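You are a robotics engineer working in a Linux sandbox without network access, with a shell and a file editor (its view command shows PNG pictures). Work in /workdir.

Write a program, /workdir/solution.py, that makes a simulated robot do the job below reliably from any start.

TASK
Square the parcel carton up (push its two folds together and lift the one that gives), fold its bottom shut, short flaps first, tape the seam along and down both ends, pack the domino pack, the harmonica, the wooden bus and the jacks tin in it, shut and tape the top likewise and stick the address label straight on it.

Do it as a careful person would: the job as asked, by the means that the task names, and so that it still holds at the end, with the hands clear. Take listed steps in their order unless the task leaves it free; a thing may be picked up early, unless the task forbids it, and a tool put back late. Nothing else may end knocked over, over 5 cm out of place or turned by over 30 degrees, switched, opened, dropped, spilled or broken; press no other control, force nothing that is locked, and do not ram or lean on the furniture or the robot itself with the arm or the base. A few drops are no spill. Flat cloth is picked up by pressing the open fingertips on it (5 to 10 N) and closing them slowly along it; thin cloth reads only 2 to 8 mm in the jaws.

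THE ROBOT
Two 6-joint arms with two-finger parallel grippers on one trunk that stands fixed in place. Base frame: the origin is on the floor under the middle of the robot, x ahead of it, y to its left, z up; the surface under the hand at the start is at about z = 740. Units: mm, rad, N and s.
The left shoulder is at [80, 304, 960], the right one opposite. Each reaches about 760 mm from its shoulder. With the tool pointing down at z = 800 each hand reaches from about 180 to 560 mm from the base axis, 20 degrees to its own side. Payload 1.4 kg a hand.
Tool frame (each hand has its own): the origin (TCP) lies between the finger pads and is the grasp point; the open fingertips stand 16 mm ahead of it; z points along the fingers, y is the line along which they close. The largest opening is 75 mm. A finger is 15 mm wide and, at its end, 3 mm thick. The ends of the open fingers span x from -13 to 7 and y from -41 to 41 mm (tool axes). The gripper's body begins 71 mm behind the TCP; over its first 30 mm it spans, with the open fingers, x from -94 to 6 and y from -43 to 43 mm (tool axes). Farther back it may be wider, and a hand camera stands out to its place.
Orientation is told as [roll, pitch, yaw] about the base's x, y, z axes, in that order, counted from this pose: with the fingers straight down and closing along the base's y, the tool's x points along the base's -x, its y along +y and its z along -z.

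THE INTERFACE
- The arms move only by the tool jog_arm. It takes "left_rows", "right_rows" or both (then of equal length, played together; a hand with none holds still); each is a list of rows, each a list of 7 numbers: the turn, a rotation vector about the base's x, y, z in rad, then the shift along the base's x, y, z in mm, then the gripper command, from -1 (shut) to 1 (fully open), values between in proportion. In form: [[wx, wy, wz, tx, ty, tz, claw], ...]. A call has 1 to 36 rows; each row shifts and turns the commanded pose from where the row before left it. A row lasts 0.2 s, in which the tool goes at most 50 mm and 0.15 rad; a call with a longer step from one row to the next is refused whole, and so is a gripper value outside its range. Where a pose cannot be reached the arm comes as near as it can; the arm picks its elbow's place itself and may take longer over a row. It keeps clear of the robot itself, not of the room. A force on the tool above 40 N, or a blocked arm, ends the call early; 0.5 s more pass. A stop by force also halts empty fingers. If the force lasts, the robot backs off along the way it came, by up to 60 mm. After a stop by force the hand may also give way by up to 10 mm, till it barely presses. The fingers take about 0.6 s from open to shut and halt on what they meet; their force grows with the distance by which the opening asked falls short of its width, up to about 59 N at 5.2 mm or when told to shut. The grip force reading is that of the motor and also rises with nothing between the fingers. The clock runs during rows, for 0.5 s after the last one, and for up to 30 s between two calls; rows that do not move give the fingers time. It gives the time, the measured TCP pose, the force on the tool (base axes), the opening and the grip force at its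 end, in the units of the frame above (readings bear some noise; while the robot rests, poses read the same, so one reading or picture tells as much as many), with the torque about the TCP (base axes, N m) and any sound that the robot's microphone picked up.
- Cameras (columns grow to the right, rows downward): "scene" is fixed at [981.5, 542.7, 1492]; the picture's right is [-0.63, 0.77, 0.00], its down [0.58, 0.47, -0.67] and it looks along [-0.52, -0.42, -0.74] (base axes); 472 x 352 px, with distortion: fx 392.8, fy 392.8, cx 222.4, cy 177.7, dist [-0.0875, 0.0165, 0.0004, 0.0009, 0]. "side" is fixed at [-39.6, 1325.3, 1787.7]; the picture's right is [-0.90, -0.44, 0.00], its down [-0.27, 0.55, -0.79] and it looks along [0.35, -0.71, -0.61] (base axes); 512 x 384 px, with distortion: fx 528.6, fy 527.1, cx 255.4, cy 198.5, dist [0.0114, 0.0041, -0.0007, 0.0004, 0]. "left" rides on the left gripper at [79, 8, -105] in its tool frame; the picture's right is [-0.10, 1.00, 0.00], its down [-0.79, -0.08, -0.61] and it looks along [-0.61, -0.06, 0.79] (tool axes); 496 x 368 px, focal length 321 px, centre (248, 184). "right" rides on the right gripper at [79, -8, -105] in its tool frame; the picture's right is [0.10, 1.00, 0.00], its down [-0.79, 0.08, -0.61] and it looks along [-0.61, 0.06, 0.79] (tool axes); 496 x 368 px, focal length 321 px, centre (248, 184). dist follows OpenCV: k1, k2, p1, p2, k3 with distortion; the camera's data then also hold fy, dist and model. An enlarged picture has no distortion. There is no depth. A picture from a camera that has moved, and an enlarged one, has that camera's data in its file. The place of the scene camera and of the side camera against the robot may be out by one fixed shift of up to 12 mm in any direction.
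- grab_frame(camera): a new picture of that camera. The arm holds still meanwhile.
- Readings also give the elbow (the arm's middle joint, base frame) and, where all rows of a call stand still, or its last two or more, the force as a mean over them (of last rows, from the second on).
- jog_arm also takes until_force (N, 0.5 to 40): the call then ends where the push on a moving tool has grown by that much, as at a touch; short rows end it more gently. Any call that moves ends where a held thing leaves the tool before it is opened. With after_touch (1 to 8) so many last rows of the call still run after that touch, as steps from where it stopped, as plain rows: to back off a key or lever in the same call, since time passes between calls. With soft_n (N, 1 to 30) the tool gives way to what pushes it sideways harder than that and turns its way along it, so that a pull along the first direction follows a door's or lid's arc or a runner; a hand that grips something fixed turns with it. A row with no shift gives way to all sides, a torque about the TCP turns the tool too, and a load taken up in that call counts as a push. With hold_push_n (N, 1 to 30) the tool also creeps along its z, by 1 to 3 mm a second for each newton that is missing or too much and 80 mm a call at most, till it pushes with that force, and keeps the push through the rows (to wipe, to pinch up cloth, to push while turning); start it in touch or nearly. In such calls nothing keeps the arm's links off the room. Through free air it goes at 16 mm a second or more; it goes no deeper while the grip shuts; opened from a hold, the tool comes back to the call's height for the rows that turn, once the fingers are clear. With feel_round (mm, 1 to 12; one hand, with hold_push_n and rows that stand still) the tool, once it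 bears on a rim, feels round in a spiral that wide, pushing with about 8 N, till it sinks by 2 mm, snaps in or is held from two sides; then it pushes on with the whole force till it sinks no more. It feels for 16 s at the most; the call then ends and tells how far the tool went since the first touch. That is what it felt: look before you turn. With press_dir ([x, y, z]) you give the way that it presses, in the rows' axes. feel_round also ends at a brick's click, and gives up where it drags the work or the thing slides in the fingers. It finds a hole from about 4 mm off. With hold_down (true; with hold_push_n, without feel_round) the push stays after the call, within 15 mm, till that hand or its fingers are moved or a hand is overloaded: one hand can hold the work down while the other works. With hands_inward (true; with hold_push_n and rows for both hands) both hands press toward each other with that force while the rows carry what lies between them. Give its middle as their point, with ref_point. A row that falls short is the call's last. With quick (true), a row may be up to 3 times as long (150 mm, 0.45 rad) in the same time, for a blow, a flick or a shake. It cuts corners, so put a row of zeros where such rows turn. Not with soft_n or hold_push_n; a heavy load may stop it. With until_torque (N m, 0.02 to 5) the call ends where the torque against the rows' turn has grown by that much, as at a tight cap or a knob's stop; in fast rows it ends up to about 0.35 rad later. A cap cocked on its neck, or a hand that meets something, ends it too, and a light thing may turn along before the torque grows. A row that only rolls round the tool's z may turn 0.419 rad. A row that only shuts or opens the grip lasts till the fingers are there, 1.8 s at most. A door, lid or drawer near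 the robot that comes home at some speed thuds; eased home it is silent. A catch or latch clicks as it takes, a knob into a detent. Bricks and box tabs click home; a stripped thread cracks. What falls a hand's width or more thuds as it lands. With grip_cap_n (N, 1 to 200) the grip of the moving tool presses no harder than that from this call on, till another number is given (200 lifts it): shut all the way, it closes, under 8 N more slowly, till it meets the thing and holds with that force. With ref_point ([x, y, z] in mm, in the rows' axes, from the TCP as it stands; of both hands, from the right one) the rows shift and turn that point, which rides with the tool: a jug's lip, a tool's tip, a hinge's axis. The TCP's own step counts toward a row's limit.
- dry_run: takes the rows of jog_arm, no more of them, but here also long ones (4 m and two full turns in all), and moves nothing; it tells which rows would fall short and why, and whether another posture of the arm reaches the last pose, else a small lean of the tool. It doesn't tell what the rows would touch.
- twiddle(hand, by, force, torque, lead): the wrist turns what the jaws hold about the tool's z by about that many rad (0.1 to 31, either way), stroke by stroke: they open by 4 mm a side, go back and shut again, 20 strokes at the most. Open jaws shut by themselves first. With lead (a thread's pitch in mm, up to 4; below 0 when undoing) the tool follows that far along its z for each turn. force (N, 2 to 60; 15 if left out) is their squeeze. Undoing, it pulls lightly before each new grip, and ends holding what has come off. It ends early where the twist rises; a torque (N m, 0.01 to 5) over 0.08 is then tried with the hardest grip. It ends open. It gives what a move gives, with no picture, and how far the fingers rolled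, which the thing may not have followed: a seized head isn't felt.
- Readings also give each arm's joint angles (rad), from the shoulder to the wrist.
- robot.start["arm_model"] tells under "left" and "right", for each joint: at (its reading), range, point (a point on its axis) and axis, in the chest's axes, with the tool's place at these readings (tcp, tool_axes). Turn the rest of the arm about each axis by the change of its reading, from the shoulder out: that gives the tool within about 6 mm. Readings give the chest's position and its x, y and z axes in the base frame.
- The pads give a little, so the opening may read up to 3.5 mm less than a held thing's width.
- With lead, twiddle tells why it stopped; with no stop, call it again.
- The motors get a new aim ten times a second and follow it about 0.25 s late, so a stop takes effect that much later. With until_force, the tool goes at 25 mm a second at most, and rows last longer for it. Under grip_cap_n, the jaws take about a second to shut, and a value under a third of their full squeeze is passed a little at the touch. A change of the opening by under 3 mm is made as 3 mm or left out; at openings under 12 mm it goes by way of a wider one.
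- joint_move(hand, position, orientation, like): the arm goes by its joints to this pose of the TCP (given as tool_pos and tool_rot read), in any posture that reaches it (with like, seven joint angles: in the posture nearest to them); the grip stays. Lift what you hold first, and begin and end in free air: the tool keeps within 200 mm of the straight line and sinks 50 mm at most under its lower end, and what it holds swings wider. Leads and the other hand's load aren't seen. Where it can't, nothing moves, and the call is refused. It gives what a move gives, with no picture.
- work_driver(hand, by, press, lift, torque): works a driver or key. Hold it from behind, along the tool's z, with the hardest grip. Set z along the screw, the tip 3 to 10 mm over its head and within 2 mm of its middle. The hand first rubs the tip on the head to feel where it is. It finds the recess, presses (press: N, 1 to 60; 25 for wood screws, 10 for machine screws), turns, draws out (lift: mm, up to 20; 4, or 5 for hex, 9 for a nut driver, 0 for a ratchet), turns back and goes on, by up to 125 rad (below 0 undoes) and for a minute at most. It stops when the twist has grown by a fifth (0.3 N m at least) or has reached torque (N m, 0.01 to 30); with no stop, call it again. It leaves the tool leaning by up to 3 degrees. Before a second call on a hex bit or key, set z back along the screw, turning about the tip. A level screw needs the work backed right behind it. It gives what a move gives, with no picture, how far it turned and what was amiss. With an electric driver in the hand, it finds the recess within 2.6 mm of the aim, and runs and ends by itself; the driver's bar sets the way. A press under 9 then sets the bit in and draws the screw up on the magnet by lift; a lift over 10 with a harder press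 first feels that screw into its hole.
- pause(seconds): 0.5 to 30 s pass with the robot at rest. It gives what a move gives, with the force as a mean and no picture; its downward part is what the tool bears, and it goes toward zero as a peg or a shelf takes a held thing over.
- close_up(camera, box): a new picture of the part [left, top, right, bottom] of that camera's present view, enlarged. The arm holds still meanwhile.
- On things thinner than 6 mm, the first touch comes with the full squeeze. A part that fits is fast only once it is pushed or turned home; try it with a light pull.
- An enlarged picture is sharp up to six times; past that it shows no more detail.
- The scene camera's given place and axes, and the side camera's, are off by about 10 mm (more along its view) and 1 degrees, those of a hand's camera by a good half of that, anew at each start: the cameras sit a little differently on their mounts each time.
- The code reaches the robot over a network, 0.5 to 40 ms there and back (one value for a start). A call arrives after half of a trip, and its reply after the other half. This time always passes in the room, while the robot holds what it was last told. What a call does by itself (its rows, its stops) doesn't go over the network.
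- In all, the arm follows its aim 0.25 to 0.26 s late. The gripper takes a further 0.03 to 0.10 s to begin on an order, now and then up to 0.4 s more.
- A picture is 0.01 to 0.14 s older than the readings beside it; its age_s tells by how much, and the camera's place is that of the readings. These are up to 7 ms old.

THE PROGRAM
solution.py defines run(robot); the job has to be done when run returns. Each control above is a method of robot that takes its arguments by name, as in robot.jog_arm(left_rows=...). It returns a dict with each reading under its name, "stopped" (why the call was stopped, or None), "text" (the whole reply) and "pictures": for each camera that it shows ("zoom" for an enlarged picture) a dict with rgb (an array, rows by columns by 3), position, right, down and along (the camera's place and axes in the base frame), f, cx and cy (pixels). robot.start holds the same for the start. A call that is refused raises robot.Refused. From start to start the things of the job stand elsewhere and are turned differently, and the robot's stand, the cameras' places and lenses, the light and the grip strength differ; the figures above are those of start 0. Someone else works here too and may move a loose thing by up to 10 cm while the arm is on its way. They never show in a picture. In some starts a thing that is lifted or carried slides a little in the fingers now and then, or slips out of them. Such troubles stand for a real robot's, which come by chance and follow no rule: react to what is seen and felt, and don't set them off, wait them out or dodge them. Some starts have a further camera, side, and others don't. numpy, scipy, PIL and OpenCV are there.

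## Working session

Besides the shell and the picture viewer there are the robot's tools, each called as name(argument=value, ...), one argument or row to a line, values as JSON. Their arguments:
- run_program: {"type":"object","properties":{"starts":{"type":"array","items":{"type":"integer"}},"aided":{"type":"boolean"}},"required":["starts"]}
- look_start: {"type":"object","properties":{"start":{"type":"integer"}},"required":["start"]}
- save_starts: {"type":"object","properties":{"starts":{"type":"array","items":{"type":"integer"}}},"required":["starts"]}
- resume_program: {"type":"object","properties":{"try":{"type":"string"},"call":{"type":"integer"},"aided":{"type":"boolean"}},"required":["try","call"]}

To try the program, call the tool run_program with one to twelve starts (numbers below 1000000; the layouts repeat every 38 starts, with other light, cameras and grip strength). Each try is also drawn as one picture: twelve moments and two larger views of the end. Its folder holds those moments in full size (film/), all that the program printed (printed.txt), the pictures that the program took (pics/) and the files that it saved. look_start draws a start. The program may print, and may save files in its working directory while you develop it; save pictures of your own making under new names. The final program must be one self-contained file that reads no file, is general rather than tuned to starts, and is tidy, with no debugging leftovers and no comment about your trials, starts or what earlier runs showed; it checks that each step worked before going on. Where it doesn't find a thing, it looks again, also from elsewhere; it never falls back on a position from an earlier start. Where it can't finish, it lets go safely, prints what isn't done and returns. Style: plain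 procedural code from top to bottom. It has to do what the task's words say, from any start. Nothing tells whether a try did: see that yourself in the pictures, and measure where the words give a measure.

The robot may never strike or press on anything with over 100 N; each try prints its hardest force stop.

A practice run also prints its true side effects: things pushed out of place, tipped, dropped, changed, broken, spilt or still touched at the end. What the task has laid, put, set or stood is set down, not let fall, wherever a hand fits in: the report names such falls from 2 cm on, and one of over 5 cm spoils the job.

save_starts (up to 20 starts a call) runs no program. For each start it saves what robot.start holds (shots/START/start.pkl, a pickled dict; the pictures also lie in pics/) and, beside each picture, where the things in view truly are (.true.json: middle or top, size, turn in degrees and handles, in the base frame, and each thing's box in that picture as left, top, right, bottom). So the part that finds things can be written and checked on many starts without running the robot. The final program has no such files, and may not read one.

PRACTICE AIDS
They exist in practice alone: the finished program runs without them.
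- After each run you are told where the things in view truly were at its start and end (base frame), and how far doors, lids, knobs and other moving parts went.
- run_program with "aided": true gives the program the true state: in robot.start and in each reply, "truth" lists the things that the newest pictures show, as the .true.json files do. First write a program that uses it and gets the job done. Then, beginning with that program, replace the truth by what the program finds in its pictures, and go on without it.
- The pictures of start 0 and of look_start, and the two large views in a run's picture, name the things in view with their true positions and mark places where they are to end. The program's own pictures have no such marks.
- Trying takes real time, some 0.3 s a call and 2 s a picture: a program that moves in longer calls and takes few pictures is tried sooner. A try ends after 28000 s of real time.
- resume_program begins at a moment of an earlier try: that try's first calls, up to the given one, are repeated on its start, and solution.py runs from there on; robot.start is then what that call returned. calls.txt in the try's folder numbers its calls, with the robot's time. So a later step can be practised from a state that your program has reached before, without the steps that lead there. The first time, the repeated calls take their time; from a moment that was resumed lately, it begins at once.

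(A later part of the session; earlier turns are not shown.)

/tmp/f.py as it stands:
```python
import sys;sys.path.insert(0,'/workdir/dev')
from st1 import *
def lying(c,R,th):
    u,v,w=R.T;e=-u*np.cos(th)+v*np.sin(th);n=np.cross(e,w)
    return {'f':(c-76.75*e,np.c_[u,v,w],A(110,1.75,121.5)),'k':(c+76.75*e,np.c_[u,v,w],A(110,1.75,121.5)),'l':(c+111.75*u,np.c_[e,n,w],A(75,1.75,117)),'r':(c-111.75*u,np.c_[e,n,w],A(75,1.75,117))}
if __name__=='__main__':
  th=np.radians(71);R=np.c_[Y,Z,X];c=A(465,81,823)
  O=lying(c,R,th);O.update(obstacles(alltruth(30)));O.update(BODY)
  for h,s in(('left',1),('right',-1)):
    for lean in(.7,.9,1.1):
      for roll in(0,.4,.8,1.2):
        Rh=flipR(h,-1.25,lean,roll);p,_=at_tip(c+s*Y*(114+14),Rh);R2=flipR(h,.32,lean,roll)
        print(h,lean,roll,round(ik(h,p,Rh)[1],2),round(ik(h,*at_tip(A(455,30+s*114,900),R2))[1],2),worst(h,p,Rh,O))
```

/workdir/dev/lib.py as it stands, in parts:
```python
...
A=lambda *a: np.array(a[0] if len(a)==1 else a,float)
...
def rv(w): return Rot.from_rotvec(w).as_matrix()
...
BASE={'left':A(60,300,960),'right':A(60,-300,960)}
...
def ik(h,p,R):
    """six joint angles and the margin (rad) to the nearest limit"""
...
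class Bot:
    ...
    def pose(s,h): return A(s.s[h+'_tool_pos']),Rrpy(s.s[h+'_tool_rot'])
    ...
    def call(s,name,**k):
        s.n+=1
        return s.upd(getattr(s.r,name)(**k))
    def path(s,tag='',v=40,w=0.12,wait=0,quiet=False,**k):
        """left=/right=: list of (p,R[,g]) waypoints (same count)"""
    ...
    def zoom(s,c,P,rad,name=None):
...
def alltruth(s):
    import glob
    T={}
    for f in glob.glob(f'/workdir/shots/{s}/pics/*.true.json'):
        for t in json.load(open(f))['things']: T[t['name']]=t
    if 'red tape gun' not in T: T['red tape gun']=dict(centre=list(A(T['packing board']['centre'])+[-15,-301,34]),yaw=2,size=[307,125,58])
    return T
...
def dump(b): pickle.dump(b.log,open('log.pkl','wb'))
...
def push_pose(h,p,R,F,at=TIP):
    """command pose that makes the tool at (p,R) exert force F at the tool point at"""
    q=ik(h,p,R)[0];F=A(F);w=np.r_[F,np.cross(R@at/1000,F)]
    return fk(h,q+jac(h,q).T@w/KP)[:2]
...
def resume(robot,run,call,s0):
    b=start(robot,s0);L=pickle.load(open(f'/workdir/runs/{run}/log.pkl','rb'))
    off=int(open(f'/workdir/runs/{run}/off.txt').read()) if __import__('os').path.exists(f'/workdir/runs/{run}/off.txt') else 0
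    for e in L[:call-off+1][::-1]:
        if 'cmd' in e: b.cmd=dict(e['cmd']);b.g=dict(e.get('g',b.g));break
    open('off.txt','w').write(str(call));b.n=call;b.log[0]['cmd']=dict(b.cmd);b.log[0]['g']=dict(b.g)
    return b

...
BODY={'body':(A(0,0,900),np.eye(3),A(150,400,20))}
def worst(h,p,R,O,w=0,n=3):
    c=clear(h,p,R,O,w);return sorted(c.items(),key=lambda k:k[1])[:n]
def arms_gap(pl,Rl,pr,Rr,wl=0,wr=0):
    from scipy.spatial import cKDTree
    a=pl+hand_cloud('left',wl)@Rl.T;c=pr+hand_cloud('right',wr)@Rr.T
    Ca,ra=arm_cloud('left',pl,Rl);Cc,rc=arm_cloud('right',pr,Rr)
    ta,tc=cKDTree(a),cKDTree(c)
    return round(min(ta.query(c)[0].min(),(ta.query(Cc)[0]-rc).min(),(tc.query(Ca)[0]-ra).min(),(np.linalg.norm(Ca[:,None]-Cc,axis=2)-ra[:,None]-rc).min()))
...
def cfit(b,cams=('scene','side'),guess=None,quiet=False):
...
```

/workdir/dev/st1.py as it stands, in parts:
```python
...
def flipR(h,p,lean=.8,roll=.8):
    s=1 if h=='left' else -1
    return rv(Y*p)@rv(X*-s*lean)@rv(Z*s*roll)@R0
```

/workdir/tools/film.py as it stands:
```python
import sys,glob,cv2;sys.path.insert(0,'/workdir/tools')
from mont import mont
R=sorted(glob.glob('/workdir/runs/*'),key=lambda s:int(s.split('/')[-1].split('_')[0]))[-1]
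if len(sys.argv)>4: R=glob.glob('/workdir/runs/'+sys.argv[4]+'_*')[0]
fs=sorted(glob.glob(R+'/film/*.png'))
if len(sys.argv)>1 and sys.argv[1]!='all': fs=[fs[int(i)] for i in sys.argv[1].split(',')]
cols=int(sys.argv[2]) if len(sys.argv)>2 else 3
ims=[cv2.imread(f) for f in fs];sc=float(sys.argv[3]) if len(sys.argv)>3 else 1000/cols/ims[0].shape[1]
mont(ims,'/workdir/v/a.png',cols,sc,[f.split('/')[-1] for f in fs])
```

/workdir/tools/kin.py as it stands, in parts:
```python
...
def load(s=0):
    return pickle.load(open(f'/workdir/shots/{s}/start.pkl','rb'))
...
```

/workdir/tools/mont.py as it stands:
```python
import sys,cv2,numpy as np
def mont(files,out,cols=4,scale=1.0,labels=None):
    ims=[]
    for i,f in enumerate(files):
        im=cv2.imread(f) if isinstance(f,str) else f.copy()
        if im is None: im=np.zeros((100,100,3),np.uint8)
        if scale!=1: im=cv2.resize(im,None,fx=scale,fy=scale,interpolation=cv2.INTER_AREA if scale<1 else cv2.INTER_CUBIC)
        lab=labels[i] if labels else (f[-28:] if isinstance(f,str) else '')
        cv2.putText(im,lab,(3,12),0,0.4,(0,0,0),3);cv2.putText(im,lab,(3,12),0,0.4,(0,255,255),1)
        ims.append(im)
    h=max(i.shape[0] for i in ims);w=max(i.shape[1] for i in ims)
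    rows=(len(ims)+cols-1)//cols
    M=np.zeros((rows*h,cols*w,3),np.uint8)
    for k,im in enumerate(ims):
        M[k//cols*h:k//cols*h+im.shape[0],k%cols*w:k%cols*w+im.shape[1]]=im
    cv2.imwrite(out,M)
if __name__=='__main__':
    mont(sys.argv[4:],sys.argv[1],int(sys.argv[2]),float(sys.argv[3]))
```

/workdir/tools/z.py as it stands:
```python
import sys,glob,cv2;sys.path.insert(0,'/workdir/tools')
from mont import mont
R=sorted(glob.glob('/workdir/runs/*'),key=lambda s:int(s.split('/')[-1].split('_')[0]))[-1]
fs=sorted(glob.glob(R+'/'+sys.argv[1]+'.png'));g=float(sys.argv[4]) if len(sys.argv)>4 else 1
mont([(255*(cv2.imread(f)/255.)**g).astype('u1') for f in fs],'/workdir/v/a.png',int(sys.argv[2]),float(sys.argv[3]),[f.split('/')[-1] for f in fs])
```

run_program(
  starts=[30],
  aided=true,
)

```text
start 30: the program ran to its end; ended at 55 s after 39 calls; force stops 0; side effects: none; picture: runs/032_start30/film.png
truly, at the start (base frame, mm): parcel carton middle [455.0, 105.0, 751.0], turned -90.0 degrees; domino pack middle [321.0, 433.0, 763.0], turned -67.0 degrees; parcel carton inside top [415.0, 105.0, 827.0], turned -90.0 degrees; harmonica middle [335.0, 315.0, 759.0], turned -93.0 degrees; wooden bus middle [419.0, -409.0, 764.0], turned 57.0 degrees; jacks tin middle [406.0, 328.0, 763.0], turned -79.0 degrees; address label middle [523.0, 340.0, 824.0], turned -90.0 degrees; parcel carton back bottom flap middle [371.0, -45.0, 760.0], turned to 0.0 degrees (shut 90.0, open 0.0); parcel carton right bottom flap middle [375.0, -80.0, 753.0], turned to -0.0 degrees (shut 90.0, open 0.0); parcel carton front bottom flap middle [371.0, 105.0, 751.0], turned to 0.0 degrees (shut 90.0, open 0.0); parcel carton back wall middle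 [455.0, -45.0, 760.0], turned to 178.0 degrees (shut 90.0, open 0.0); parcel carton left bottom flap middle [375.0, 140.0, 757.0], turned to 0.0 degrees (shut 90.0, open 0.0); parcel carton right wall middle [455.0, -80.0, 753.0], turned to 2.0 degrees (shut 90.0, open 0.0); packing board middle [455.0, 30.0, 744.0], turned -90.0 degrees; parcel carton left wall middle [455.0, 140.0, 757.0], turned to 2.0 degrees (shut 90.0, open 0.0); parcel carton back top flap middle [539.0, -45.0, 760.0], turned to 0.0 degrees (shut 90.0, open 0.0)
truly, at the end (base frame, mm): parcel carton middle [420.0, 79.0, 751.0], turned -66.0 degrees; domino pack middle [321.0, 433.0, 763.0], turned -68.0 degrees; parcel carton inside top [384.0, 63.0, 827.0], turned -66.0 degrees; harmonica middle [335.0, 315.0, 759.0], turned -93.0 degrees; wooden bus middle [419.0, -409.0, 764.0], turned 57.0 degrees; jacks tin middle [406.0, 328.0, 763.0], turned -79.0 degrees; address label middle [523.0, 340.0, 824.0], turned -90.0 degrees; parcel carton left top flap middle [461.0, 184.0, 821.0], turned to 0.2 degrees (shut 90.0, open 0.0); parcel carton right bottom flap middle [405.0, -84.0, 820.0], turned to 1.4 degrees (shut 90.0, open 0.0); parcel carton left wall middle [388.0, 152.0, 822.0], turned to 65.1 degrees (shut 90.0, open 0.0); parcel carton right wall middle [478.0, -52.0, 820.0], turned to 65.1 degrees (shut 90.0, open 0.0); parcel carton back bottom flap middle [369.0, -13.0, 891.0], turned to -0.0 degrees (shut 90.0, open 0.0); parcel carton back top flap middle [522.0, 55.0, 891.0], turned to 0.0 degrees (shut 90.0, open 0.0); parcel carton back wall middle [446.0, 21.0, 891.0], turned to 114.9 degrees (shut 90.0, open 0.0); parcel carton front top flap middle [497.0, 113.0,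 752.0], turned to 1.3 degrees (shut 90.0, open 0.0); parcel carton right top flap middle [551.0, -20.0, 820.0], turned to -0.0 degrees (shut 90.0, open 0.0)
truly, parts that move: parcel carton back bottom flap turns from 90 (shut) to 0 (open) degrees: 0 at the start, 0 to 0 on the way, -0 at the end; parcel carton right bottom flap turns from 90 (shut) to 0 (open) degrees: -0 at the start, -0 to 4.6 on the way, 1.4 at the end; parcel carton front bottom flap turns from 90 (shut) to 0 (open) degrees: 0 at the start, -0.8 to 0 on the way, 0 at the end; parcel carton back wall turns from 90 (shut) to 0 (open) degrees: 178 at the start, 54.1 to 178 on the way, 114.9 at the end; parcel carton left bottom flap turns from 90 (shut) to 0 (open) degrees: 0 at the start, 0 to 0.2 on the way, 0.2 at the end; parcel carton right wall turns from 90 (shut) to 0 (open) degrees: 2 at the start, 2 to 125.9 on the way, 65.1 at the end; parcel carton left wall turns from 90 (shut) to 0 (open) degrees: 2 at the start, 2 to 86.8 on the way, 65.1 at the end; parcel carton back top flap turns from 90 (shut) to 0 (open) degrees: 0 at the start, 0 to 0 on the way, 0 at the end
max 125.9
  CARTON [463.6  89.1 825.8] u [  5. 100.   0.] w [100.  -5.   0.] th 77.1 e1 Kb=-0 Kt=0 fb=-0 lb=0 rb=2 rt=-0
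[16] t=40.6      l [457.8 220.3 823. ] err [-1.1 -0.3  1.1] [-0.1 -0.  -0.3] F [-0.7 -0.5  0.4] w 0.0 40.3
    r [445.6 -43.7 835.1] err [-0.5 -1.3 -1.9] [-0.5 -0.6 -0.2] F [ 0.2  0.7 -1.1] w 0.0 36.3
  CARTON [463.7  88.  825.5] u [  5. 100.   0.] w [100.  -5.   0.] th 76.3 e1 Kb=-0 fb=-0 lb=0 lt=0 rb=2 rt=-0
[19] t=42.8      l [457.6 217.  825.5] err [8.7 8.6 0.7] [ 1.6 -1.4  2.9] F [1.2 5.9 1.3] w 0.0 39.8
    r [443.  -39.4 835.6] err [ 4.4 -8.  -6.4] [-1.6 -0.  -2.6] F [-1.5 -5.5  1.2] w 0.0 36.5
[468.6 205.9 822. ] [454.  -28.4 831.9]
  CARTON [463.4  88.  827. ] u [  7. 100.  -0.] w [100.  -7.   0.] th 82.4 e1 Kb=-0 fb=0 lb=0 lt=0 rb=1 rt=-0
[22] t=44.3      l [455.1 215.3 881.2] err [ 6.1  6.9 -3.7] [ 1.2 -0.4  2.5] F [ 2.   3.7 -2.3] w 0.0 40.0
    r [443.  -37.8 897.2] err [ 4.6 -6.3 -4.6] [-1.2 -0.6 -2.1] F [ 0.2 -3.2 -1.7] w 0.0 36.9
  CARTON [458.6  87.  875.2] u [ 8. 99. -9.] w [ 95. -10. -28.] th 86.8 e1 Kb=-0 Kt=0 fb=0 lb=0 lt=0 rb=1 rt=-0
  CARTON [463.3  28.2 902.9] u [-20.  98. -10.] w [ 56.   3. -83.] th 65.4 e1 Kb=-0 fb=0 lb=0 lt=0 rb=1 rt=-0
  CARTON [465.8  30.1 902.8] u [-26.  96. -10.] w [ 58.   7. -81.] th 65.1 e1 Kb=-0 fb=0 lb=0 lt=0 rb=1 rt=-0
  CARTON [471.9  30.1 896.1] u [-26.  97.  -4.] w [ 52.  10. -85.] th 65.1 e1 Kb=-0 fb=0 lb=0 lt=0 rb=1 rt=-0
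[34] t=53.2      l [445.5 150.2 891.7] err [-3.   1.4  2.2] [ 0.5  0.4 -0. ] F [-1.6  0.   2.2] w 0.0 40.5
    r [461.4 -92.3 888.7] err [-0.6 -3.4 -0.8] [-1.3 -0.2  0.2] F [ 0.1 -0.7  0.1] w 0.0 36.2
  CARTON [452.2  31.5 875.5] u [-46.  89.  -0.] w [ 70.  36. -62.] th 58.9 e1 Kb=-0 ft=2 lb=0 lt=0 rb=1 rt=-0
[37] t=54.9      l [453.6 190.3 883.9] err [-0.1 -0.6  1.8] [-0.5 -0.2  0.3] F [-4.6 -0.9  1. ] w 0.0 40.4
    r [ 454.9 -132.1  881. ] err [ 1.2 -1.2 -1.1] [ 0.2  0.2 -0.2] F [ 2.5  0.3 -0.5] w 0.0 35.6
  CARTON [433.1  50.2 821. ] u [-40.  92.   0.] w [92. 40. -0.] th 65.1 e1 Kb=-0 Kt=0 ft=1 lt=0 rb=1 rt=-0
```

```bash
cd /workdir; python3 tools/film.py 5,6,7,8,9,11 3
```

```text
(no output)
```

View /workdir/v/a.png

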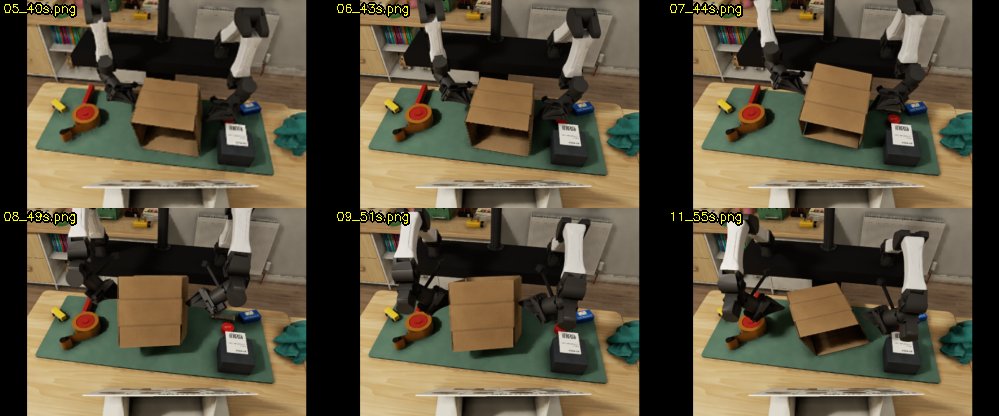

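```bash
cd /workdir
cat > /tmp/g.py <<'E'
import sys;sys.path.insert(0,'/workdir/dev');sys.path.insert(0,'/tmp')
from st1 import *
from f import lying
def gp(h,c,p,lean,gap=113.5,roll=np.pi/2):
    s=1 if h=='left' else -1
    R=flipR(h,p,lean,roll);return c+s*Y*gap-R@A(6,0,16),R
L=[(s,A(alltruth(s)['packing board']['centre'])) for s in range(38)]
print(sorted((int(c[0]),int(c[1]),s) for s,c in L))
print('start margins (left,right) lying')
for lean in(.2,.4,.6,.8):
  for p in(-1.4,-1.2,-1.0,-.8):
    o=[]
    for xb,yb in((355,-100),(355,90),(450,0),(540,-100),(540,90)):
        c=A(xb+10,yb+60,827)
        o.append('%5.2f/%5.2f b%3d'%(ik('left',*gp('left',c,p,lean))[1],ik('right',*gp('right',c,p,lean))[1],min(min(worst(h,*gp(h,c,p,lean),BODY,60)[0][1] for h in BASE),999)))
    print(lean,p,' | '.join(o))
print('end margins z=875, y=0 / y=60')
for lean in(.2,.4,.6,.8):
  for p in(.1,.3,.5):
    print(lean,p,' | '.join('%5.2f/%5.2f'%tuple(min(ik(h,*gp(h,A(x,y,875),p,lean))[1] for h in BASE) for y in(0,60)) for x in(320,370,420,470,520)),'gap',arms_gap(*gp('left',A(420,0,875),p,lean),*gp('right',A(420,0,875),p,lean),60,60))
E
python3 /tmp/g.py
```

```text
Traceback (most recent call last):
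  File "/tmp/g.py", line 7, in <module>
    L=[(s,A(alltruth(s)['packing board']['centre'])) for s in range(38)]
            ~~~~~~~~~~~^^^^^^^^^^^^^^^^^
KeyError: 'packing board'
```

```bash
cd /workdir; cat >> dev/lib.py <<'E'
_at=alltruth
def alltruth(s):
    import glob
    T={}
    for f in glob.glob(f'/workdir/shots/{s}/pics/*.true.json'):
        for t in json.load(open(f))['things']: T[t['name']]=t
    if 'packing board' not in T:
        if 'label feeder' in T: c=A(T['label feeder']['centre'])-[101,310,0]
        elif 'red tape gun' in T: c=A(T['red tape gun']['centre'])+[15,301,0]
        else: c=A(T['parcel carton']['centre'])-[0,75,0]
        T['packing board']=dict(centre=[c[0],c[1],744],size=[920,360,9],yaw=-90)
    c=A(T['packing board']['centre'])
    if 'red tape gun' not in T: T['red tape gun']=dict(centre=list(c+[-15,-301,34]),yaw=2,size=[307,125,58])
    return T
E
python3 /tmp/g.py
```

```text
[(351, 45, 14), (401, -73, 29), (403, -80, 35), (405, -70, 18), (405, 80, 31), (406, -9, 37), (410, 39, 20), (410, 84, 21), (412, 78, 1), (418, -73, 36), (419, 79, 12), (420, -70, 2), (452, -13, 25), (455, -120, 23), (455, -81, 11), (455, -70, 24), (455, 30, 4), (455, 30, 30), (456, -111, 19), (456, -20, 26), (458, -68, 8), (460, -10, 22), (463, 96, 32), (467, 84, 10), (488, 37, 5), (496, -107, 27), (499, -84, 9), (505, -70, 16), (505, -20, 28), (505, 30, 13), (506, -6, 3), (507, 94, 7), (508, 79, 15), (509, -33, 17), (511, 28, 6), (516, -71, 34), (518, 73, 0), (541, 23, 33)]
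start margins (left,right) lying
0.2 -1.4 -0.59/-1.00 b-36 | -1.01/-0.06 b-37 | -0.40/-0.17 b 35 |  0.08/-0.01 b 47 |  0.00/ 0.30 b 43
0.2 -1.2 -0.05/-0.45 b-43 | -0.41/ 0.04 b-40 |  0.06/ 0.26 b 47 |  0.34/ 0.38 b 57 |  0.40/ 0.25 b 52
0.2 -1.0  0.09/ 0.03 b  2 |  0.02/-0.10 b  6 |  0.38/ 0.19 b 70 |  0.28/ 0.39 b 63 |  0.57/ 0.15 b 57
0.2 -0.8  0.03/ 0.16 b 48 |  0.16/-0.19 b 53 |  0.39/ 0.13 b 73 |  0.24/ 0.37 b 66 |  0.58/ 0.07 b 59
0.4 -1.4 -0.69/-0.93 b-22 | -0.69/-0.23 b-27 | -0.33/-0.20 b 45 |  0.09/ 0.04 b 45 |  0.10/ 0.25 b 42
0.4 -1.2 -0.25/-0.45 b-30 | -0.07/ 0.16 b-20 |  0.09/ 0.17 b 59 |  0.38/ 0.40 b 55 |  0.50/ 0.29 b 50
0.4 -1.0  0.17/ 0.06 b -1 |  0.15/ 0.03 b 16 |  0.44/ 0.26 b 67 |  0.33/ 0.44 b 61 |  0.63/ 0.21 b 55
0.4 -0.8  0.15/ 0.17 b 43 |  0.28/-0.07 b 55 |  0.46/ 0.20 b 71 |  0.29/ 0.43 b 63 |  0.66/ 0.13 b 57
0.6 -1.4 -0.67/-0.75 b -9 | -0.35/-0.32 b -3 | -0.21/-0.18 b 45 |  0.13/ 0.12 b 43 |  0.24/ 0.25 b 40
0.6 -1.2 -0.30/-0.32 b -6 |  0.25/ 0.00 b 12 |  0.18/ 0.14 b 56 |  0.40/ 0.45 b 51 |  0.63/ 0.32 b 47
0.6 -1.0  0.15/ 0.15 b 13 |  0.32/ 0.11 b 26 |  0.53/ 0.30 b 63 |  0.36/ 0.48 b 56 |  0.70/ 0.24 b 52
0.6 -0.8  0.22/ 0.24 b 43 |  0.43/ 0.01 b 51 |  0.54/ 0.25 b 67 |  0.33/ 0.48 b 59 |  0.74/ 0.17 b 54
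0.8 -1.4 -0.56/-0.54 b 20 |  0.07/-0.32 b 31 | -0.07/-0.11 b 43 |  0.21/ 0.23 b 40 |  0.40/ 0.29 b 36
0.8 -1.2 -0.25/-0.14 b 24 |  0.29/-0.07 b 36 |  0.30/ 0.16 b 52 |  0.42/ 0.51 b 46 |  0.46/ 0.33 b 42
0.8 -1.0  0.10/ 0.28 b 36 |  0.39/ 0.15 b 46 |  0.59/ 0.33 b 58 |  0.39/ 0.53 b 50 |  0.50/ 0.26 b 46
0.8 -0.8  0.28/ 0.35 b 55 |  0.48/ 0.05 b 60 |  0.62/ 0.29 b 62 |  0.36/ 0.53 b 53 |  0.55/ 0.19 b 48
end margins z=875, y=0 / y=60
0.2 0.1  0.13/-0.05 |  0.18/ 0.02 |  0.22/ 0.08 |  0.25/ 0.12 |  0.11/ 0.02 gap 78
0.2 0.3  0.17/ 0.01 |  0.22/ 0.07 |  0.17/ 0.11 | -0.04/-0.10 | -0.43/-0.53 gap 78
0.2 0.5  0.17/ 0.07 |  0.04/ 0.03 | -0.14/-0.19 | -0.50/-0.53 | -0.76/-0.86 gap 78
0.4 0.1  0.22/ 0.01 |  0.26/ 0.08 |  0.29/ 0.13 |  0.31/ 0.17 |  0.25/ 0.20 gap 145
0.4 0.3  0.25/ 0.05 |  0.28/ 0.11 |  0.29/ 0.15 |  0.11/ 0.06 | -0.30/-0.36 gap 145
0.4 0.5  0.28/ 0.10 |  0.16/ 0.11 |  0.00/-0.04 | -0.30/-0.40 | -0.60/-0.66 gap 145
0.6 0.1  0.30/ 0.05 |  0.33/ 0.12 |  0.35/ 0.16 |  0.37/ 0.20 |  0.37/ 0.23 gap 214
0.6 0.3  0.32/ 0.08 |  0.34/ 0.14 |  0.36/ 0.18 |  0.24/ 0.13 | -0.04/-0.16 gap 214
0.6 0.5  0.34/ 0.12 |  0.28/ 0.17 |  0.13/ 0.03 | -0.09/-0.19 | -0.44/-0.47 gap 214
0.8 0.1  0.38/ 0.07 |  0.39/ 0.13 |  0.41/ 0.18 |  0.42/ 0.21 |  0.42/ 0.24 gap 227
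0.8 0.3  0.39/ 0.09 |  0.40/ 0.15 |  0.41/ 0.19 |  0.34/ 0.18 |  0.11/-0.06 gap 227
0.8 0.5  0.40/ 0.12 |  0.38/ 0.17 |  0.24/ 0.09 |  0.05/-0.10 | -0.37/-0.47 gap 227
```

```bash
cd /workdir; cat >> dev/st1.py <<'E'
S={'left':1,'right':-1}
EDGE=A(6,0,16)
def both(c,az,p,d,F=0,lean=.65,dv=0*Z):
    """both hands' poses, flat sides on walls d from c; az turns the pair about z"""
    W={};Q=rv(Z*az)
    for h,s in S.items():
        R=Q@flipR(h,p,lean,np.pi/2);u=Q@Y
        W[h]=push_pose(h,c+s*(u*d-dv)-R@EDGE,R,-s*u*F,EDGE)
    return W
def seq(b,L,g=None,**k): return b.path(**{h:[w[h]+(() if g is None else (g,)) for w in L] for h in S},**k)
def edge(b,h): p,R=b.pose(h);return p+R@EDGE
E
cat > solution.py <<'E'
import sys;sys.path.insert(0,'/workdir/dev')
from st1 import *
def run(robot):
    b=resume(robot,'032_start30',14,30)
    c,R,th=cfit(b);u=R[:,0];az=np.arctan2(u[1],u[0])-np.pi/2
    p0=-1.1;c[2]=827
    seq(b,[both(c+[0,0,130],az,p0,185),both(c,az,p0,160),both(c,az,p0,130)],g=.7,quiet=True);cfit(b)
    seq(b,[both(c,az,p0,116)],v=3,wait=1);cfit(b)
    seq(b,[both(c,az,p0,113,8)],v=3,wait=2);print(edge(b,'left'),edge(b,'right'));cfit(b)
    c2=A(410,10,905)
    seq(b,[both(c+[0,0,60],az,p0,113,8)],v=15);cfit(b)
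    for f in(.33,.67,1):
        seq(b,[both(c2,0,p0+f*np.pi/2,113,8)],v=15,w=.06,quiet=True);cfit(b)
    seq(b,[both(c2-[0,0,34],0,p0+np.pi/2,113,8)],v=8);cfit(b)
    seq(b,[both(c2-[0,0,34],0,p0+np.pi/2,150)],v=8);cfit(b)
    dump(b)
E
sed -n 12,16p runs/032_start30/calls.txt
```

```text
12 33.9 s jog_arm
13 34.0 s grab_frame
14 34.0 s grab_frame
15 39.5 s jog_arm
16 40.6 s jog_arm
```

resume_program(
  try="032_start30",
  call=14,
  aided=true,
)

```text
start 30: the program ran to its end; ended at 57 s after 29 calls; force stops 0; side effects: parcel back is still touched; picture: runs/033_start30/film.png
truly, at the start (base frame, mm): parcel carton middle [455.0, 105.0, 751.0], turned -90.0 degrees; domino pack middle [321.0, 433.0, 763.0], turned -67.0 degrees; parcel carton inside top [415.0, 105.0, 827.0], turned -90.0 degrees; harmonica middle [335.0, 315.0, 759.0], turned -93.0 degrees; wooden bus middle [419.0, -409.0, 764.0], turned 57.0 degrees; jacks tin middle [406.0, 328.0, 763.0], turned -79.0 degrees; address label middle [523.0, 340.0, 824.0], turned -90.0 degrees; parcel carton back bottom flap middle [371.0, -45.0, 760.0], turned to 0.0 degrees (shut 90.0, open 0.0); parcel carton right bottom flap middle [375.0, -80.0, 753.0], turned to -0.0 degrees (shut 90.0, open 0.0); parcel carton front bottom flap middle [371.0, 105.0, 751.0], turned to 0.0 degrees (shut 90.0, open 0.0); parcel carton back wall middle [455.0, -45.0, 760.0], turned to 178.0 degrees (shut 90.0, open 0.0); parcel carton left bottom flap middle [375.0, 140.0, 757.0], turned to 0.0 degrees (shut 90.0, open 0.0); parcel carton right wall middle [455.0, -80.0, 753.0], turned to 2.0 degrees (shut 90.0, open 0.0); packing board middle [455.0, 30.0, 744.0], turned -90.0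 degrees; parcel carton left wall middle [455.0, 140.0, 757.0], turned to 2.0 degrees (shut 90.0, open 0.0); parcel carton back top flap middle [539.0, -45.0, 760.0], turned to 0.0 degrees (shut 90.0, open 0.0)
truly, at the end (base frame, mm): parcel carton middle [411.0, 2.0, 751.0], turned -86.0 degrees; domino pack middle [321.0, 433.0, 763.0], turned -68.0 degrees; parcel carton inside top [372.0, -1.0, 827.0], turned -86.0 degrees; harmonica middle [335.0, 315.0, 759.0], turned -93.0 degrees; wooden bus middle [419.0, -409.0, 764.0], turned 57.0 degrees; jacks tin middle [406.0, 328.0, 763.0], turned -79.0 degrees; address label middle [523.0, 340.0, 824.0], turned -90.0 degrees; parcel carton back wall middle [419.0, -117.0, 846.0], turned to 142.6 degrees (shut 90.0, open 0.0); parcel carton back bottom flap middle [336.0, -123.0, 846.0], turned to -0.0 degrees (shut 90.0, open 0.0); parcel carton back top flap middle [503.0, -111.0, 846.0], turned to 0.0 degrees (shut 90.0, open 0.0); parcel carton right bottom flap middle [343.0, -173.0, 797.0], turned to 1.3 degrees (shut 90.0, open 0.0); parcel carton right top flap middle [503.0, -163.0, 797.0], turned to -0.0 degrees (shut 90.0, open 0.0); parcel carton left wall middle [408.0, 53.0, 800.0], turned to 37.4 degrees (shut 90.0, open 0.0); parcel carton left top flap middle [487.0, 59.0, 800.0], turned to 0.0 degrees (shut 90.0, open 0.0); red tape gun middle [439.0, -271.0, 778.0], turned 2.0 degrees; parcel carton left bottom flap middle [328.0, 48.0, 800.0], turned to 0.2 degrees (shut 90.0, open 0.0)
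truly, parts that move: parcel carton back bottom flap turns from 90 (shut) to 0 (open) degrees: 0 at the start, 0 to 0 on the way, -0 at the end; parcel carton right bottom flap turns from 90 (shut) to 0 (open) degrees: -0 at the start, -0 to 4.6 on the way, 1.3 at the end; parcel carton front bottom flap turns from 90 (shut) to 0 (open) degrees: 0 at the start, -0.8 to 0 on the way, -0 at the end; parcel carton back wall turns from 90 (shut) to 0 (open) degrees: 178 at the start, 54.1 to 178 on the way, 142.6 at the end; parcel carton left bottom flap turns from 90 (shut) to 0 (open) degrees: 0 at the start, 0 to 0.2 on the way, 0.2 at the end; parcel carton right wall turns from 90 (shut) to 0 (open) degrees: 2 at the start, 2 to 125.9 on the way, 37.4 at the end; parcel carton left wall turns from 90 (shut) to 0 (open) degrees: 2 at the start, 2 to 112.3 on the way, 37.4 at the end; parcel carton back top flap turns from 90 (shut) to 0 (open) degrees: 0 at the start, 0 to 0 on the way, 0 at the end
  CARTON [463.7  89.1 825.8] u [  5. 100.   0.] w [100.  -5.   0.] th 77.1 e1 Kb=-0 Kt=0 fb=-0 lb=0 rt=-0
  CARTON [463.7  89.  825.7] u [  5. 100.   0.] w [100.  -5.  -0.] th 77.1 e1 Kb=-0 fb=-0 lb=0 lt=0 rb=2 rt=-0
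[20] t=42.3      l [462.9 220.  830.2] err [ 0.6  0.2 -0.9] [ 0.3 -0.5  0.2] F [0.2 2.2 0.6] w 64.4 0.2
    r [451.  -43.9 830.9] err [ 2.1 -3.1 -0.2] [-0.5 -0.1 -0.4] F [-1.  -1.7  1. ] w 64.0 0.1
  CARTON [468.2  87.1 826.8] u [ -1. 100.   0.] w [100.   1.  -0.] th 81.5 e1 Kb=-0 lb=0 lt=0 rb=1 rt=-0
[23] t=44.9      l [459.5 214.3 830.4] err [ 9.6 10.2 -4.6] [ 1.9 -0.3  4.2] F [ 1.4  8.7 -0.1] w 64.4 0.2
    r [448.2 -38.  832.6] err [  8.9 -14.4  -8.8] [-2.1  1.1 -4.6] F [-0.3 -9.5 -1.8] w 64.0 0.0
[466.8 199.4 826.4] [457.  -23.9 828.5]
  CARTON [457.7  86.1 827.8] u [  8. 100.  -0.] w [100.  -8.   0.] th 88.5 e1 Kb=-0 lb=0 lt=0 rb=1 rt=-0
[26] t=46.4      l [460.  213.8 889.7] err [ 9.9  9.6 -5.4] [ 2.7 -1.2  3.8] F [ 0.2  6.8 -2.1] w 64.4 0.7
    r [448.1 -36.9 892.3] err [  9.1 -13.1  -8.9] [-2.4  0.5 -3.9] F [ 0.4 -6.2 -1.1] w 64.0 0.0
  CARTON [458.4  86.5 827.6] u [  7. 100.   0.] w [100.  -7.  -0.] th 92.5 e1 Kb=-0 Kt=0 lb=0 lt=0 rb=1 rt=-0
  CARTON [413.8  -9.2 834. ] u [-11.  99.   8.] w [99. 11. -0.] th 112.3 e1 Kb=-0 Kt=0 lb=0 lt=0 rb=1 rt=-0
  CARTON [422.3 -45.2 825.8] u [ -4. 100.   0.] w [100.   4.   0.] th 78.0 e1 Kb=-0 Kt=0 lb=0 lt=0 rb=1 rt=-0
  CARTON [422.5 -49.3 825.1] u [ -4. 100.   0.] w [100.   4.   0.] th 74.6 e1 Kb=-0 Kt=0 lb=0 lt=0 rb=1 rt=-0
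[38] t=55.1      l [415.5 126.4 887.2] err [-2.1  0.7 -1.5] [0.4 0.1 0.3] F [-2.9 -0.3  0.2] w 64.4 0.0
    r [422.3 -96.8 934.8] err [ 4.5  8.8 46. ] [ 9.9 -0.6 -1.6] F [-3.1 -6.  34.9] w 62.5 0.1
  CARTON [423.9 -41.5 827.5] u [ -4. 100.   0.] w [100.   4.  -2.] th 80.4 e1 Kb=-0 Kt=0 lb=0 lt=0 rb=1 rt=-0
[41] t=57.0      l [414.2 172.8 878.8] err [ 0.1 -1.7 -0.3] [-0.3 -0.5  0.4] F [-0.7  0.8 -0.1] w 64.4 0.1
    r [ 415.3 -156.5  879.9] err [ 1.2 -2.   0.8] [0.6 0.2 0. ] F [2.1 0.3 0.5] w 64.0 0.3
  CARTON [415.2 -57.4 798.7] u [ -7. 100.   1.] w [100.   7.  -0.] th 37.4 e2 Kb=-0 Kt=0 lb=0 lt=0 rb=1 rt=-0
```

```bash
cd /workdir; ls runs/033_start30/film runs/033_start30/pics | tr '\n' ' '; python3 - <<'E'
import sys,cv2,glob;sys.path.insert(0,'tools')
from mont import mont
fs=[f for f in sorted(glob.glob('runs/033_start30/pics/*.png')) if any(k in f for k in('024_','025_','027_','028_'))]
mont([cv2.imread(f) for f in fs],'v/a.png',2,1,[f.split('/')[-1] for f in fs])
E
```

```text
runs/033_start30/film: 00_0s.png 01_12s.png 02_19s.png 03_34s.png 04_34s.png 05_41s.png 06_42s.png 07_46s.png 08_49s.png 09_54s.png 10_55s.png 11_57s.png  runs/033_start30/pics: 020_side.json 020_side.png 021_scene.json 021_scene.png 022_side.json 022_side.png 025_scene.json 025_scene.png 026_side.json 026_side.png 028_scene.json 028_scene.png 029_side.json 029_side.png 031_scene.json 031_scene.png 032_side.json 032_side.png 034_scene.json 034_scene.png 035_side.json 035_side.png 037_scene.json 037_scene.png 038_side.json 038_side.png 040_scene.json 040_scene.png 041_side.json 041_side.png 043_scene.json 043_scene.png 044_side.json 044_side.png 046_scene.json 046_scene.png 047_side.json 047_side.png 049_scene.json 049_scene.png 050_side.json 050_side.png 
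```

View /workdir/v/a.png

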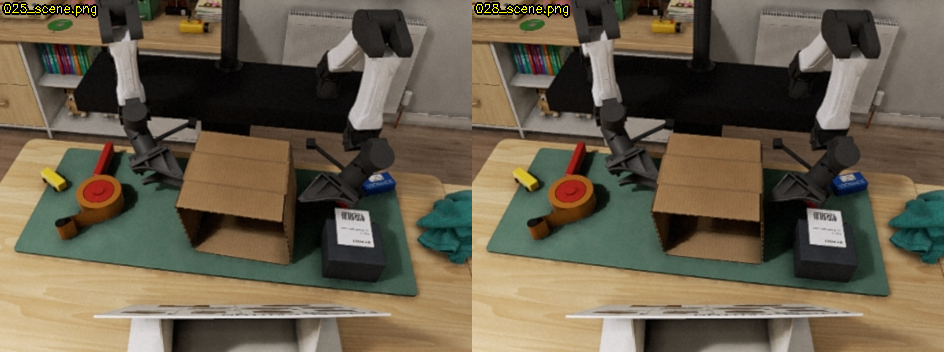

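```bash
cd /workdir; python3 - <<'E'
import sys,cv2,glob;sys.path.insert(0,'tools')
from mont import mont
fs=[f for f in sorted(glob.glob('runs/033_start30/pics/*.png')) if any(k in f for k in('031_','032_','034_','035_'))]
mont([cv2.imread(f) for f in fs],'v/a.png',2,1,[f.split('/')[-1] for f in fs])
E
cat runs/033_start30/calls.txt | sed -n 20,30p; python3 - <<'E'
import pickle
L=pickle.load(open('/workdir/runs/033_start30/log.pkl','rb'))
for e in L[8:14]: print({k:v for k,v in e.items() if k not in('truth','cmd','g') and 'joint' not in k and 'chest' not in k and 'elbow' not in k})
E
```

```text
20 42.3 s jog_arm
21 42.3 s grab_frame
22 42.3 s grab_frame
23 44.9 s jog_arm
24 44.9 s grab_frame
25 44.9 s grab_frame
26 46.4 s jog_arm
27 46.4 s grab_frame
28 46.4 s grab_frame
29 48.9 s jog_arm
30 48.9 s grab_frame
{'stopped': None, 'taken': ''}
{'stopped': None, 'time_s': 44.9, 'left_tool_pos': [459.5, 214.3, 830.4], 'left_tool_rot': [-1.187, 0.291, 0.92], 'left_force': [1.4, 8.7, -0.1], 'left_mean force': [0.63, 9.4, -0.33], 'left_ft_torque': [-0.13, 0.0, 0.1], 'left_grip_width': 64.4, 'left_gripper_force': 0.2, 'right_tool_pos': [448.2, -38.0, 832.6], 'right_tool_rot': [1.187, 0.279, -1.024], 'right_force': [-0.3, -9.5, -1.8], 'right_mean force': [-0.38, -9.09, -2.15], 'right_ft_torque': [0.04, -0.04, -0.08], 'right_grip_width': 64.0, 'right_gripper_force': 0.0}
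{'stopped': None, 'taken': ''}
{'stopped': None, 'taken': ''}
{'stopped': None, 'time_s': 46.4, 'left_tool_pos': [460.0, 213.8, 889.7], 'left_tool_rot': [-1.192, 0.27, 0.913], 'left_force': [0.2, 6.8, -2.1], 'left_ft_torque': [0.26, -0.04, 0.0], 'left_grip_width': 64.4, 'left_gripper_force': 0.7, 'right_tool_pos': [448.1, -36.9, 892.3], 'right_tool_rot': [1.192, 0.269, -1.011], 'right_force': [0.4, -6.2, -1.1], 'right_ft_torque': [-0.19, 0.01, -0.03], 'right_grip_width': 64.0, 'right_gripper_force': 0.0}
{'stopped': None, 'taken': ''}
```

View /workdir/v/a.png

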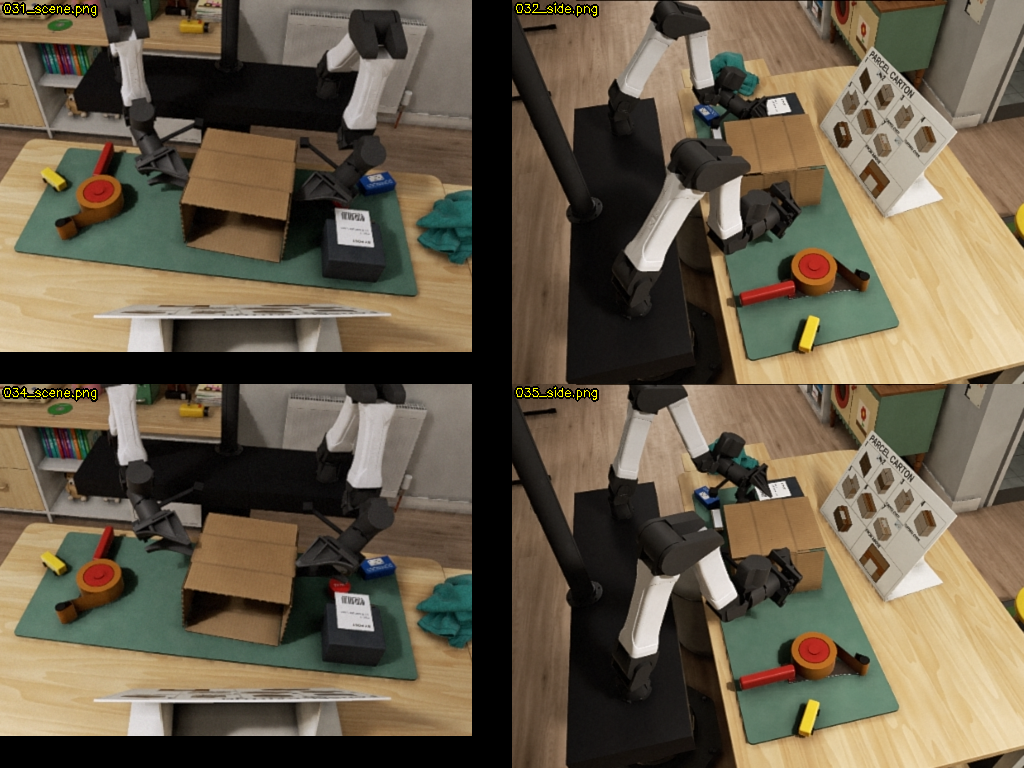

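```bash
cd /workdir; cat > solution.py <<'E'
import sys;sys.path.insert(0,'/workdir/dev')
from st1 import *
def run(robot):
    b=resume(robot,'033_start30',23,30)
    c=A(463.7,89.1,827);az=-.05;p0=-1.1
    b.zoom('left',edge(b,'left'),60,'n0');b.zoom('right',edge(b,'right'),60,'n1')
    b.zoom('scene',edge(b,'left'),70,'n2');b.zoom('scene',edge(b,'right'),70,'n3')
    for F,g in((8,.7),(18,.7),(8,-1)):
        print('F',F,g)
        seq(b,[both(c,az,p0,125,0)],g=g,wait=3,quiet=True)
        seq(b,[both(c,az,p0,113,F)],v=3,quiet=True)
        for z in(0,8,16,24):
            seq(b,[both(c+[0,0,z],az,p0,113,F)],v=3,wait=2,quiet=True);print(z,edge(b,'left'),edge(b,'right'),b.s['left_mean force'],b.s['right_mean force']);cfit(b,('scene',))
        b.call('pause',seconds=3);cfit(b,('scene',))
        seq(b,[both(c,az,p0,113,F)],v=5,quiet=True)
E
```

```text
(no output)
```

resume_program(
  try="033_start30",
  call=23,
  aided=true,
)

```text
start 30: the program ran to its end; ended at 91 s after 43 calls; force stops 0; side effects: parcel right is still touched; parcel left is still touched; parcel label is still touched; picture: runs/034_start30/film.png
truly, at the start (base frame, mm): parcel carton middle [455.0, 105.0, 751.0], turned -90.0 degrees; domino pack middle [321.0, 433.0, 763.0], turned -67.0 degrees; parcel carton inside top [415.0, 105.0, 827.0], turned -90.0 degrees; harmonica middle [335.0, 315.0, 759.0], turned -93.0 degrees; wooden bus middle [419.0, -409.0, 764.0], turned 57.0 degrees; jacks tin middle [406.0, 328.0, 763.0], turned -79.0 degrees; address label middle [523.0, 340.0, 824.0], turned -90.0 degrees; parcel carton back bottom flap middle [371.0, -45.0, 760.0], turned to 0.0 degrees (shut 90.0, open 0.0); parcel carton right bottom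 flap middle [375.0, -80.0, 753.0], turned to -0.0 degrees (shut 90.0, open 0.0); parcel carton front bottom flap middle [371.0, 105.0, 751.0], turned to 0.0 degrees (shut 90.0, open 0.0); parcel carton back wall middle [455.0, -45.0, 760.0], turned to 178.0 degrees (shut 90.0, open 0.0); parcel carton left bottom flap middle [375.0, 140.0, 757.0], turned to 0.0 degrees (shut 90.0, open 0.0); parcel carton right wall middle [455.0, -80.0, 753.0], turned to 2.0 degrees (shut 90.0, open 0.0); packing board middle [455.0, 30.0, 744.0], turned -90.0 degrees; parcel carton left wall middle [455.0, 140.0, 757.0], turned to 2.0 degrees (shut 90.0, open 0.0); parcel carton back top flap middle [539.0, -45.0, 760.0], turned to 0.0 degrees (shut 90.0, open 0.0)
truly, at the end (base frame, mm): parcel carton middle [465.0, 109.0, 780.0], turned -94.0 degrees; domino pack middle [321.0, 433.0, 763.0], turned -68.0 degrees; harmonica middle [335.0, 315.0, 759.0], turned -93.0 degrees; wooden bus middle [419.0, -409.0, 764.0], turned 57.0 degrees; jacks tin middle [406.0, 328.0, 763.0], turned -79.0 degrees; address label middle [523.0, 340.0, 824.0], turned -90.0 degrees; parcel carton left wall middle [470.0, 187.0, 822.0], turned to 51.1 degrees (shut 90.0, open 0.0); parcel carton right wall middle [455.0, -28.0, 878.0], turned to 51.1 degrees (shut 90.0, open 0.0); parcel carton left bottom flap middle [390.0, 192.0, 822.0], turned to 0.2 degrees (shut 90.0, open 0.0); parcel carton right bottom flap middle [375.0, -22.0, 879.0], turned to 1.3 degrees (shut 90.0, open 0.0); parcel carton left top flap middle [550.0, 181.0, 822.0], turned to 0.0 degrees (shut 90.0, open 0.0); parcel carton right top flap middle [535.0, -34.0, 878.0], turned to -0.0 degrees (shut 90.0, open 0.0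); parcel carton back wall middle [461.0, 50.0, 921.0], turned to 128.9 degrees (shut 90.0, open 0.0); packing board middle [455.0, 30.0, 744.0], turned -90.0 degrees; parcel carton front bottom flap middle [381.0, 114.0, 780.0], turned to 0.0 degrees (shut 90.0, open 0.0); parcel carton back bottom flap middle [377.0, 56.0, 921.0], turned to 0.0 degrees (shut 90.0, open 0.0)
truly, parts that move: parcel carton back bottom flap turns from 90 (shut) to 0 (open) degrees: 0 at the start, 0 to 0 on the way, 0 at the end; parcel carton right bottom flap turns from 90 (shut) to 0 (open) degrees: -0 at the start, -0 to 1.5 on the way, 1.3 at the end; parcel carton front bottom flap turns from 90 (shut) to 0 (open) degrees: 0 at the start, 0 to 0 on the way, 0 at the end; parcel carton back wall turns from 90 (shut) to 0 (open) degrees: 178 at the start, 91.5 to 178 on the way, 128.9 at the end; parcel carton left bottom flap turns from 90 (shut) to 0 (open) degrees: 0 at the start, 0 to 0.2 on the way, 0.2 at the end; parcel carton right wall turns from 90 (shut) to 0 (open) degrees: 2 at the start, 2 to 88.5 on the way, 51.1 at the end; parcel carton left wall turns from 90 (shut) to 0 (open) degrees: 2 at the start, 2 to 88.5 on the way, 51.1 at the end; parcel carton back top flap turns from 90 (shut) to 0 (open) degrees: 0 at the start, 0 to 0 on the way, 0 at the end
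  -0.] th 88.0 e1 Kb=-0 Kt=0 lb=0 lt=0 rb=1 rt=-0
8 [466.2 199.6 835.6] [458.8 -24.3 835.7] [1.76, 8.77, -1.64] [0.16, -8.29, -2.55]
  CARTON [456.6  86.2 828.5] u [  8. 100.  -1.] w [100.  -8.   0.] th 88.0 e1 Kb=-0 Kt=0 lb=0 lt=0 rb=1 rt=-0
16 [467.4 199.  843.4] [458.9 -24.5 843.5] [1.51, 8.84, -1.6] [0.35, -7.6, -2.28]
  CARTON [456.3  86.6 828.5] u [  8. 100.  -1.] w [100.  -8.  -0.] th 88.0 e1 Kb=-0 Kt=0 lb=0 lt=0 rb=1 rt=-0
24 [466.7 198.8 850.1] [458.8 -24.8 851.2] [1.09, 9.05, -0.99] [0.39, -7.91, -1.95]
  CARTON [456.3  86.8 828.6] u [  8. 100.  -1.] w [100.  -8.  -0.] th 88.0 e1 Kb=-0 Kt=0 lb=0 lt=0 rb=1 rt=-0
  CARTON [456.6  86.5 828.5] u [  8. 100.  -1.] w [100.  -8.   0.] th 88.0 e1 Kb=-0 Kt=0 lb=0 lt=0 rb=1 rt=-0
F 18 0.7
0 [442.8 174.4 836.8] [434.7   2.1 847.6] [-0.86, 1.52, 1.12] [-0.38, -1.58, 1.22]
  CARTON [465.7  83.5 894.5] u [ -5.  79. -61.] w [100.   7.   0.] th 46.7 e2 Kb=-0 fb=0 ft=0 lb=0 lt=0 rb=1
8 [440.8 173.9 843.7] [435.2   2.9 858.2] [0.25, 1.18, -2.01] [0.92, -0.86, -1.96]
  CARTON [465.4  84.7 895.7] u [ -5.  78. -62.] w [100.   7.   0.] th 46.1 e2 Kb=-0 fb=0 lb=0 lt=0 rb=1
16 [440.3 173.3 851.7] [435.1   2.7 865.7] [0.77, 1.4, -1.95] [0.07, -0.5, -2.16]
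  CARTON [465.   85.4 895.9] u [ -5.  78. -62.] w [100.   6.   0.] th 46.0 e2 Kb=-0 fb=0 lb=0 lt=0 rb=1
24 [439.8 173.3 860. ] [435.4   3.  873.8] [0.22, 0.14, -1.43] [0.75, -0.74, -1.96]
  CARTON [464.9  85.8 896. ] u [ -5.  78. -63.] w [100.   6.  -0.] th 45.9 e2 Kb=-0 fb=0 lb=0 lt=0 rb=1 rt=-0
  CARTON [464.9  85.8 896. ] u [ -5.  78. -63.] w [100.   6.  -0.] th 45.9 e2 Kb=-0 fb=0 lb=0 lt=0 rb=1 rt=-0
F 8 -1
0 [458.8 188.8 830.3] [449.9 -16.3 832.3] [0.97, 2.0, 1.64] [-0.17, -1.78, -2.04]
  CARTON [464.5  78.2 848.5] u [  5.  97. -24.] w [100.  -5.   0.] th 51.8 e2 Kb=0 fb=0 lb=0 lt=0 rb=1 rt=-0
8 [458.  188.6 837.8] [449.6 -15.2 841.7] [1.06, 1.13, -1.23] [0.9, -0.53, -2.63]
  CARTON [464.4  80.8 852.6] u [  5.  96. -27.] w [100.  -5.   0.] th 51.8 e2 Kb=0 fb=0 lb=0 lt=0 rb=1 rt=-0
16 [457.4 188.3 846. ] [450.5 -14.2 850.3] [0.55, 0.97, -1.14] [0.59, -0.83, -2.61]
  CARTON [464.6  83.4 855. ] u [  5.  95. -29.] w [100.  -5.  -0.] th 52.2 e2 Kb=0 fb=0 lb=0 lt=0 rb=1 rt=-0
24 [457.  187.3 854.7] [450.3 -14.3 858.3] [1.21, 0.7, -1.64] [0.81, -0.58, -2.52]
  CARTON [464.8  85.3 856.8] u [  5.  95. -30.] w [100.  -5.   0.] th 52.8 e2 Kb=0 fb=0 lb=0 lt=0 rb=1 rt=-0
  CARTON [464.7  85.3 856.8] u [  5.  95. -30.] w [100.  -5.   0.] th 52.8 e2 Kb=0 fb=0 lb=0 lt=0 rb=1 rt=-0
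```

```bash
cd /workdir; python3 tools/z.py 'n*' 2 1 0.7
```

```text
(no output)
```

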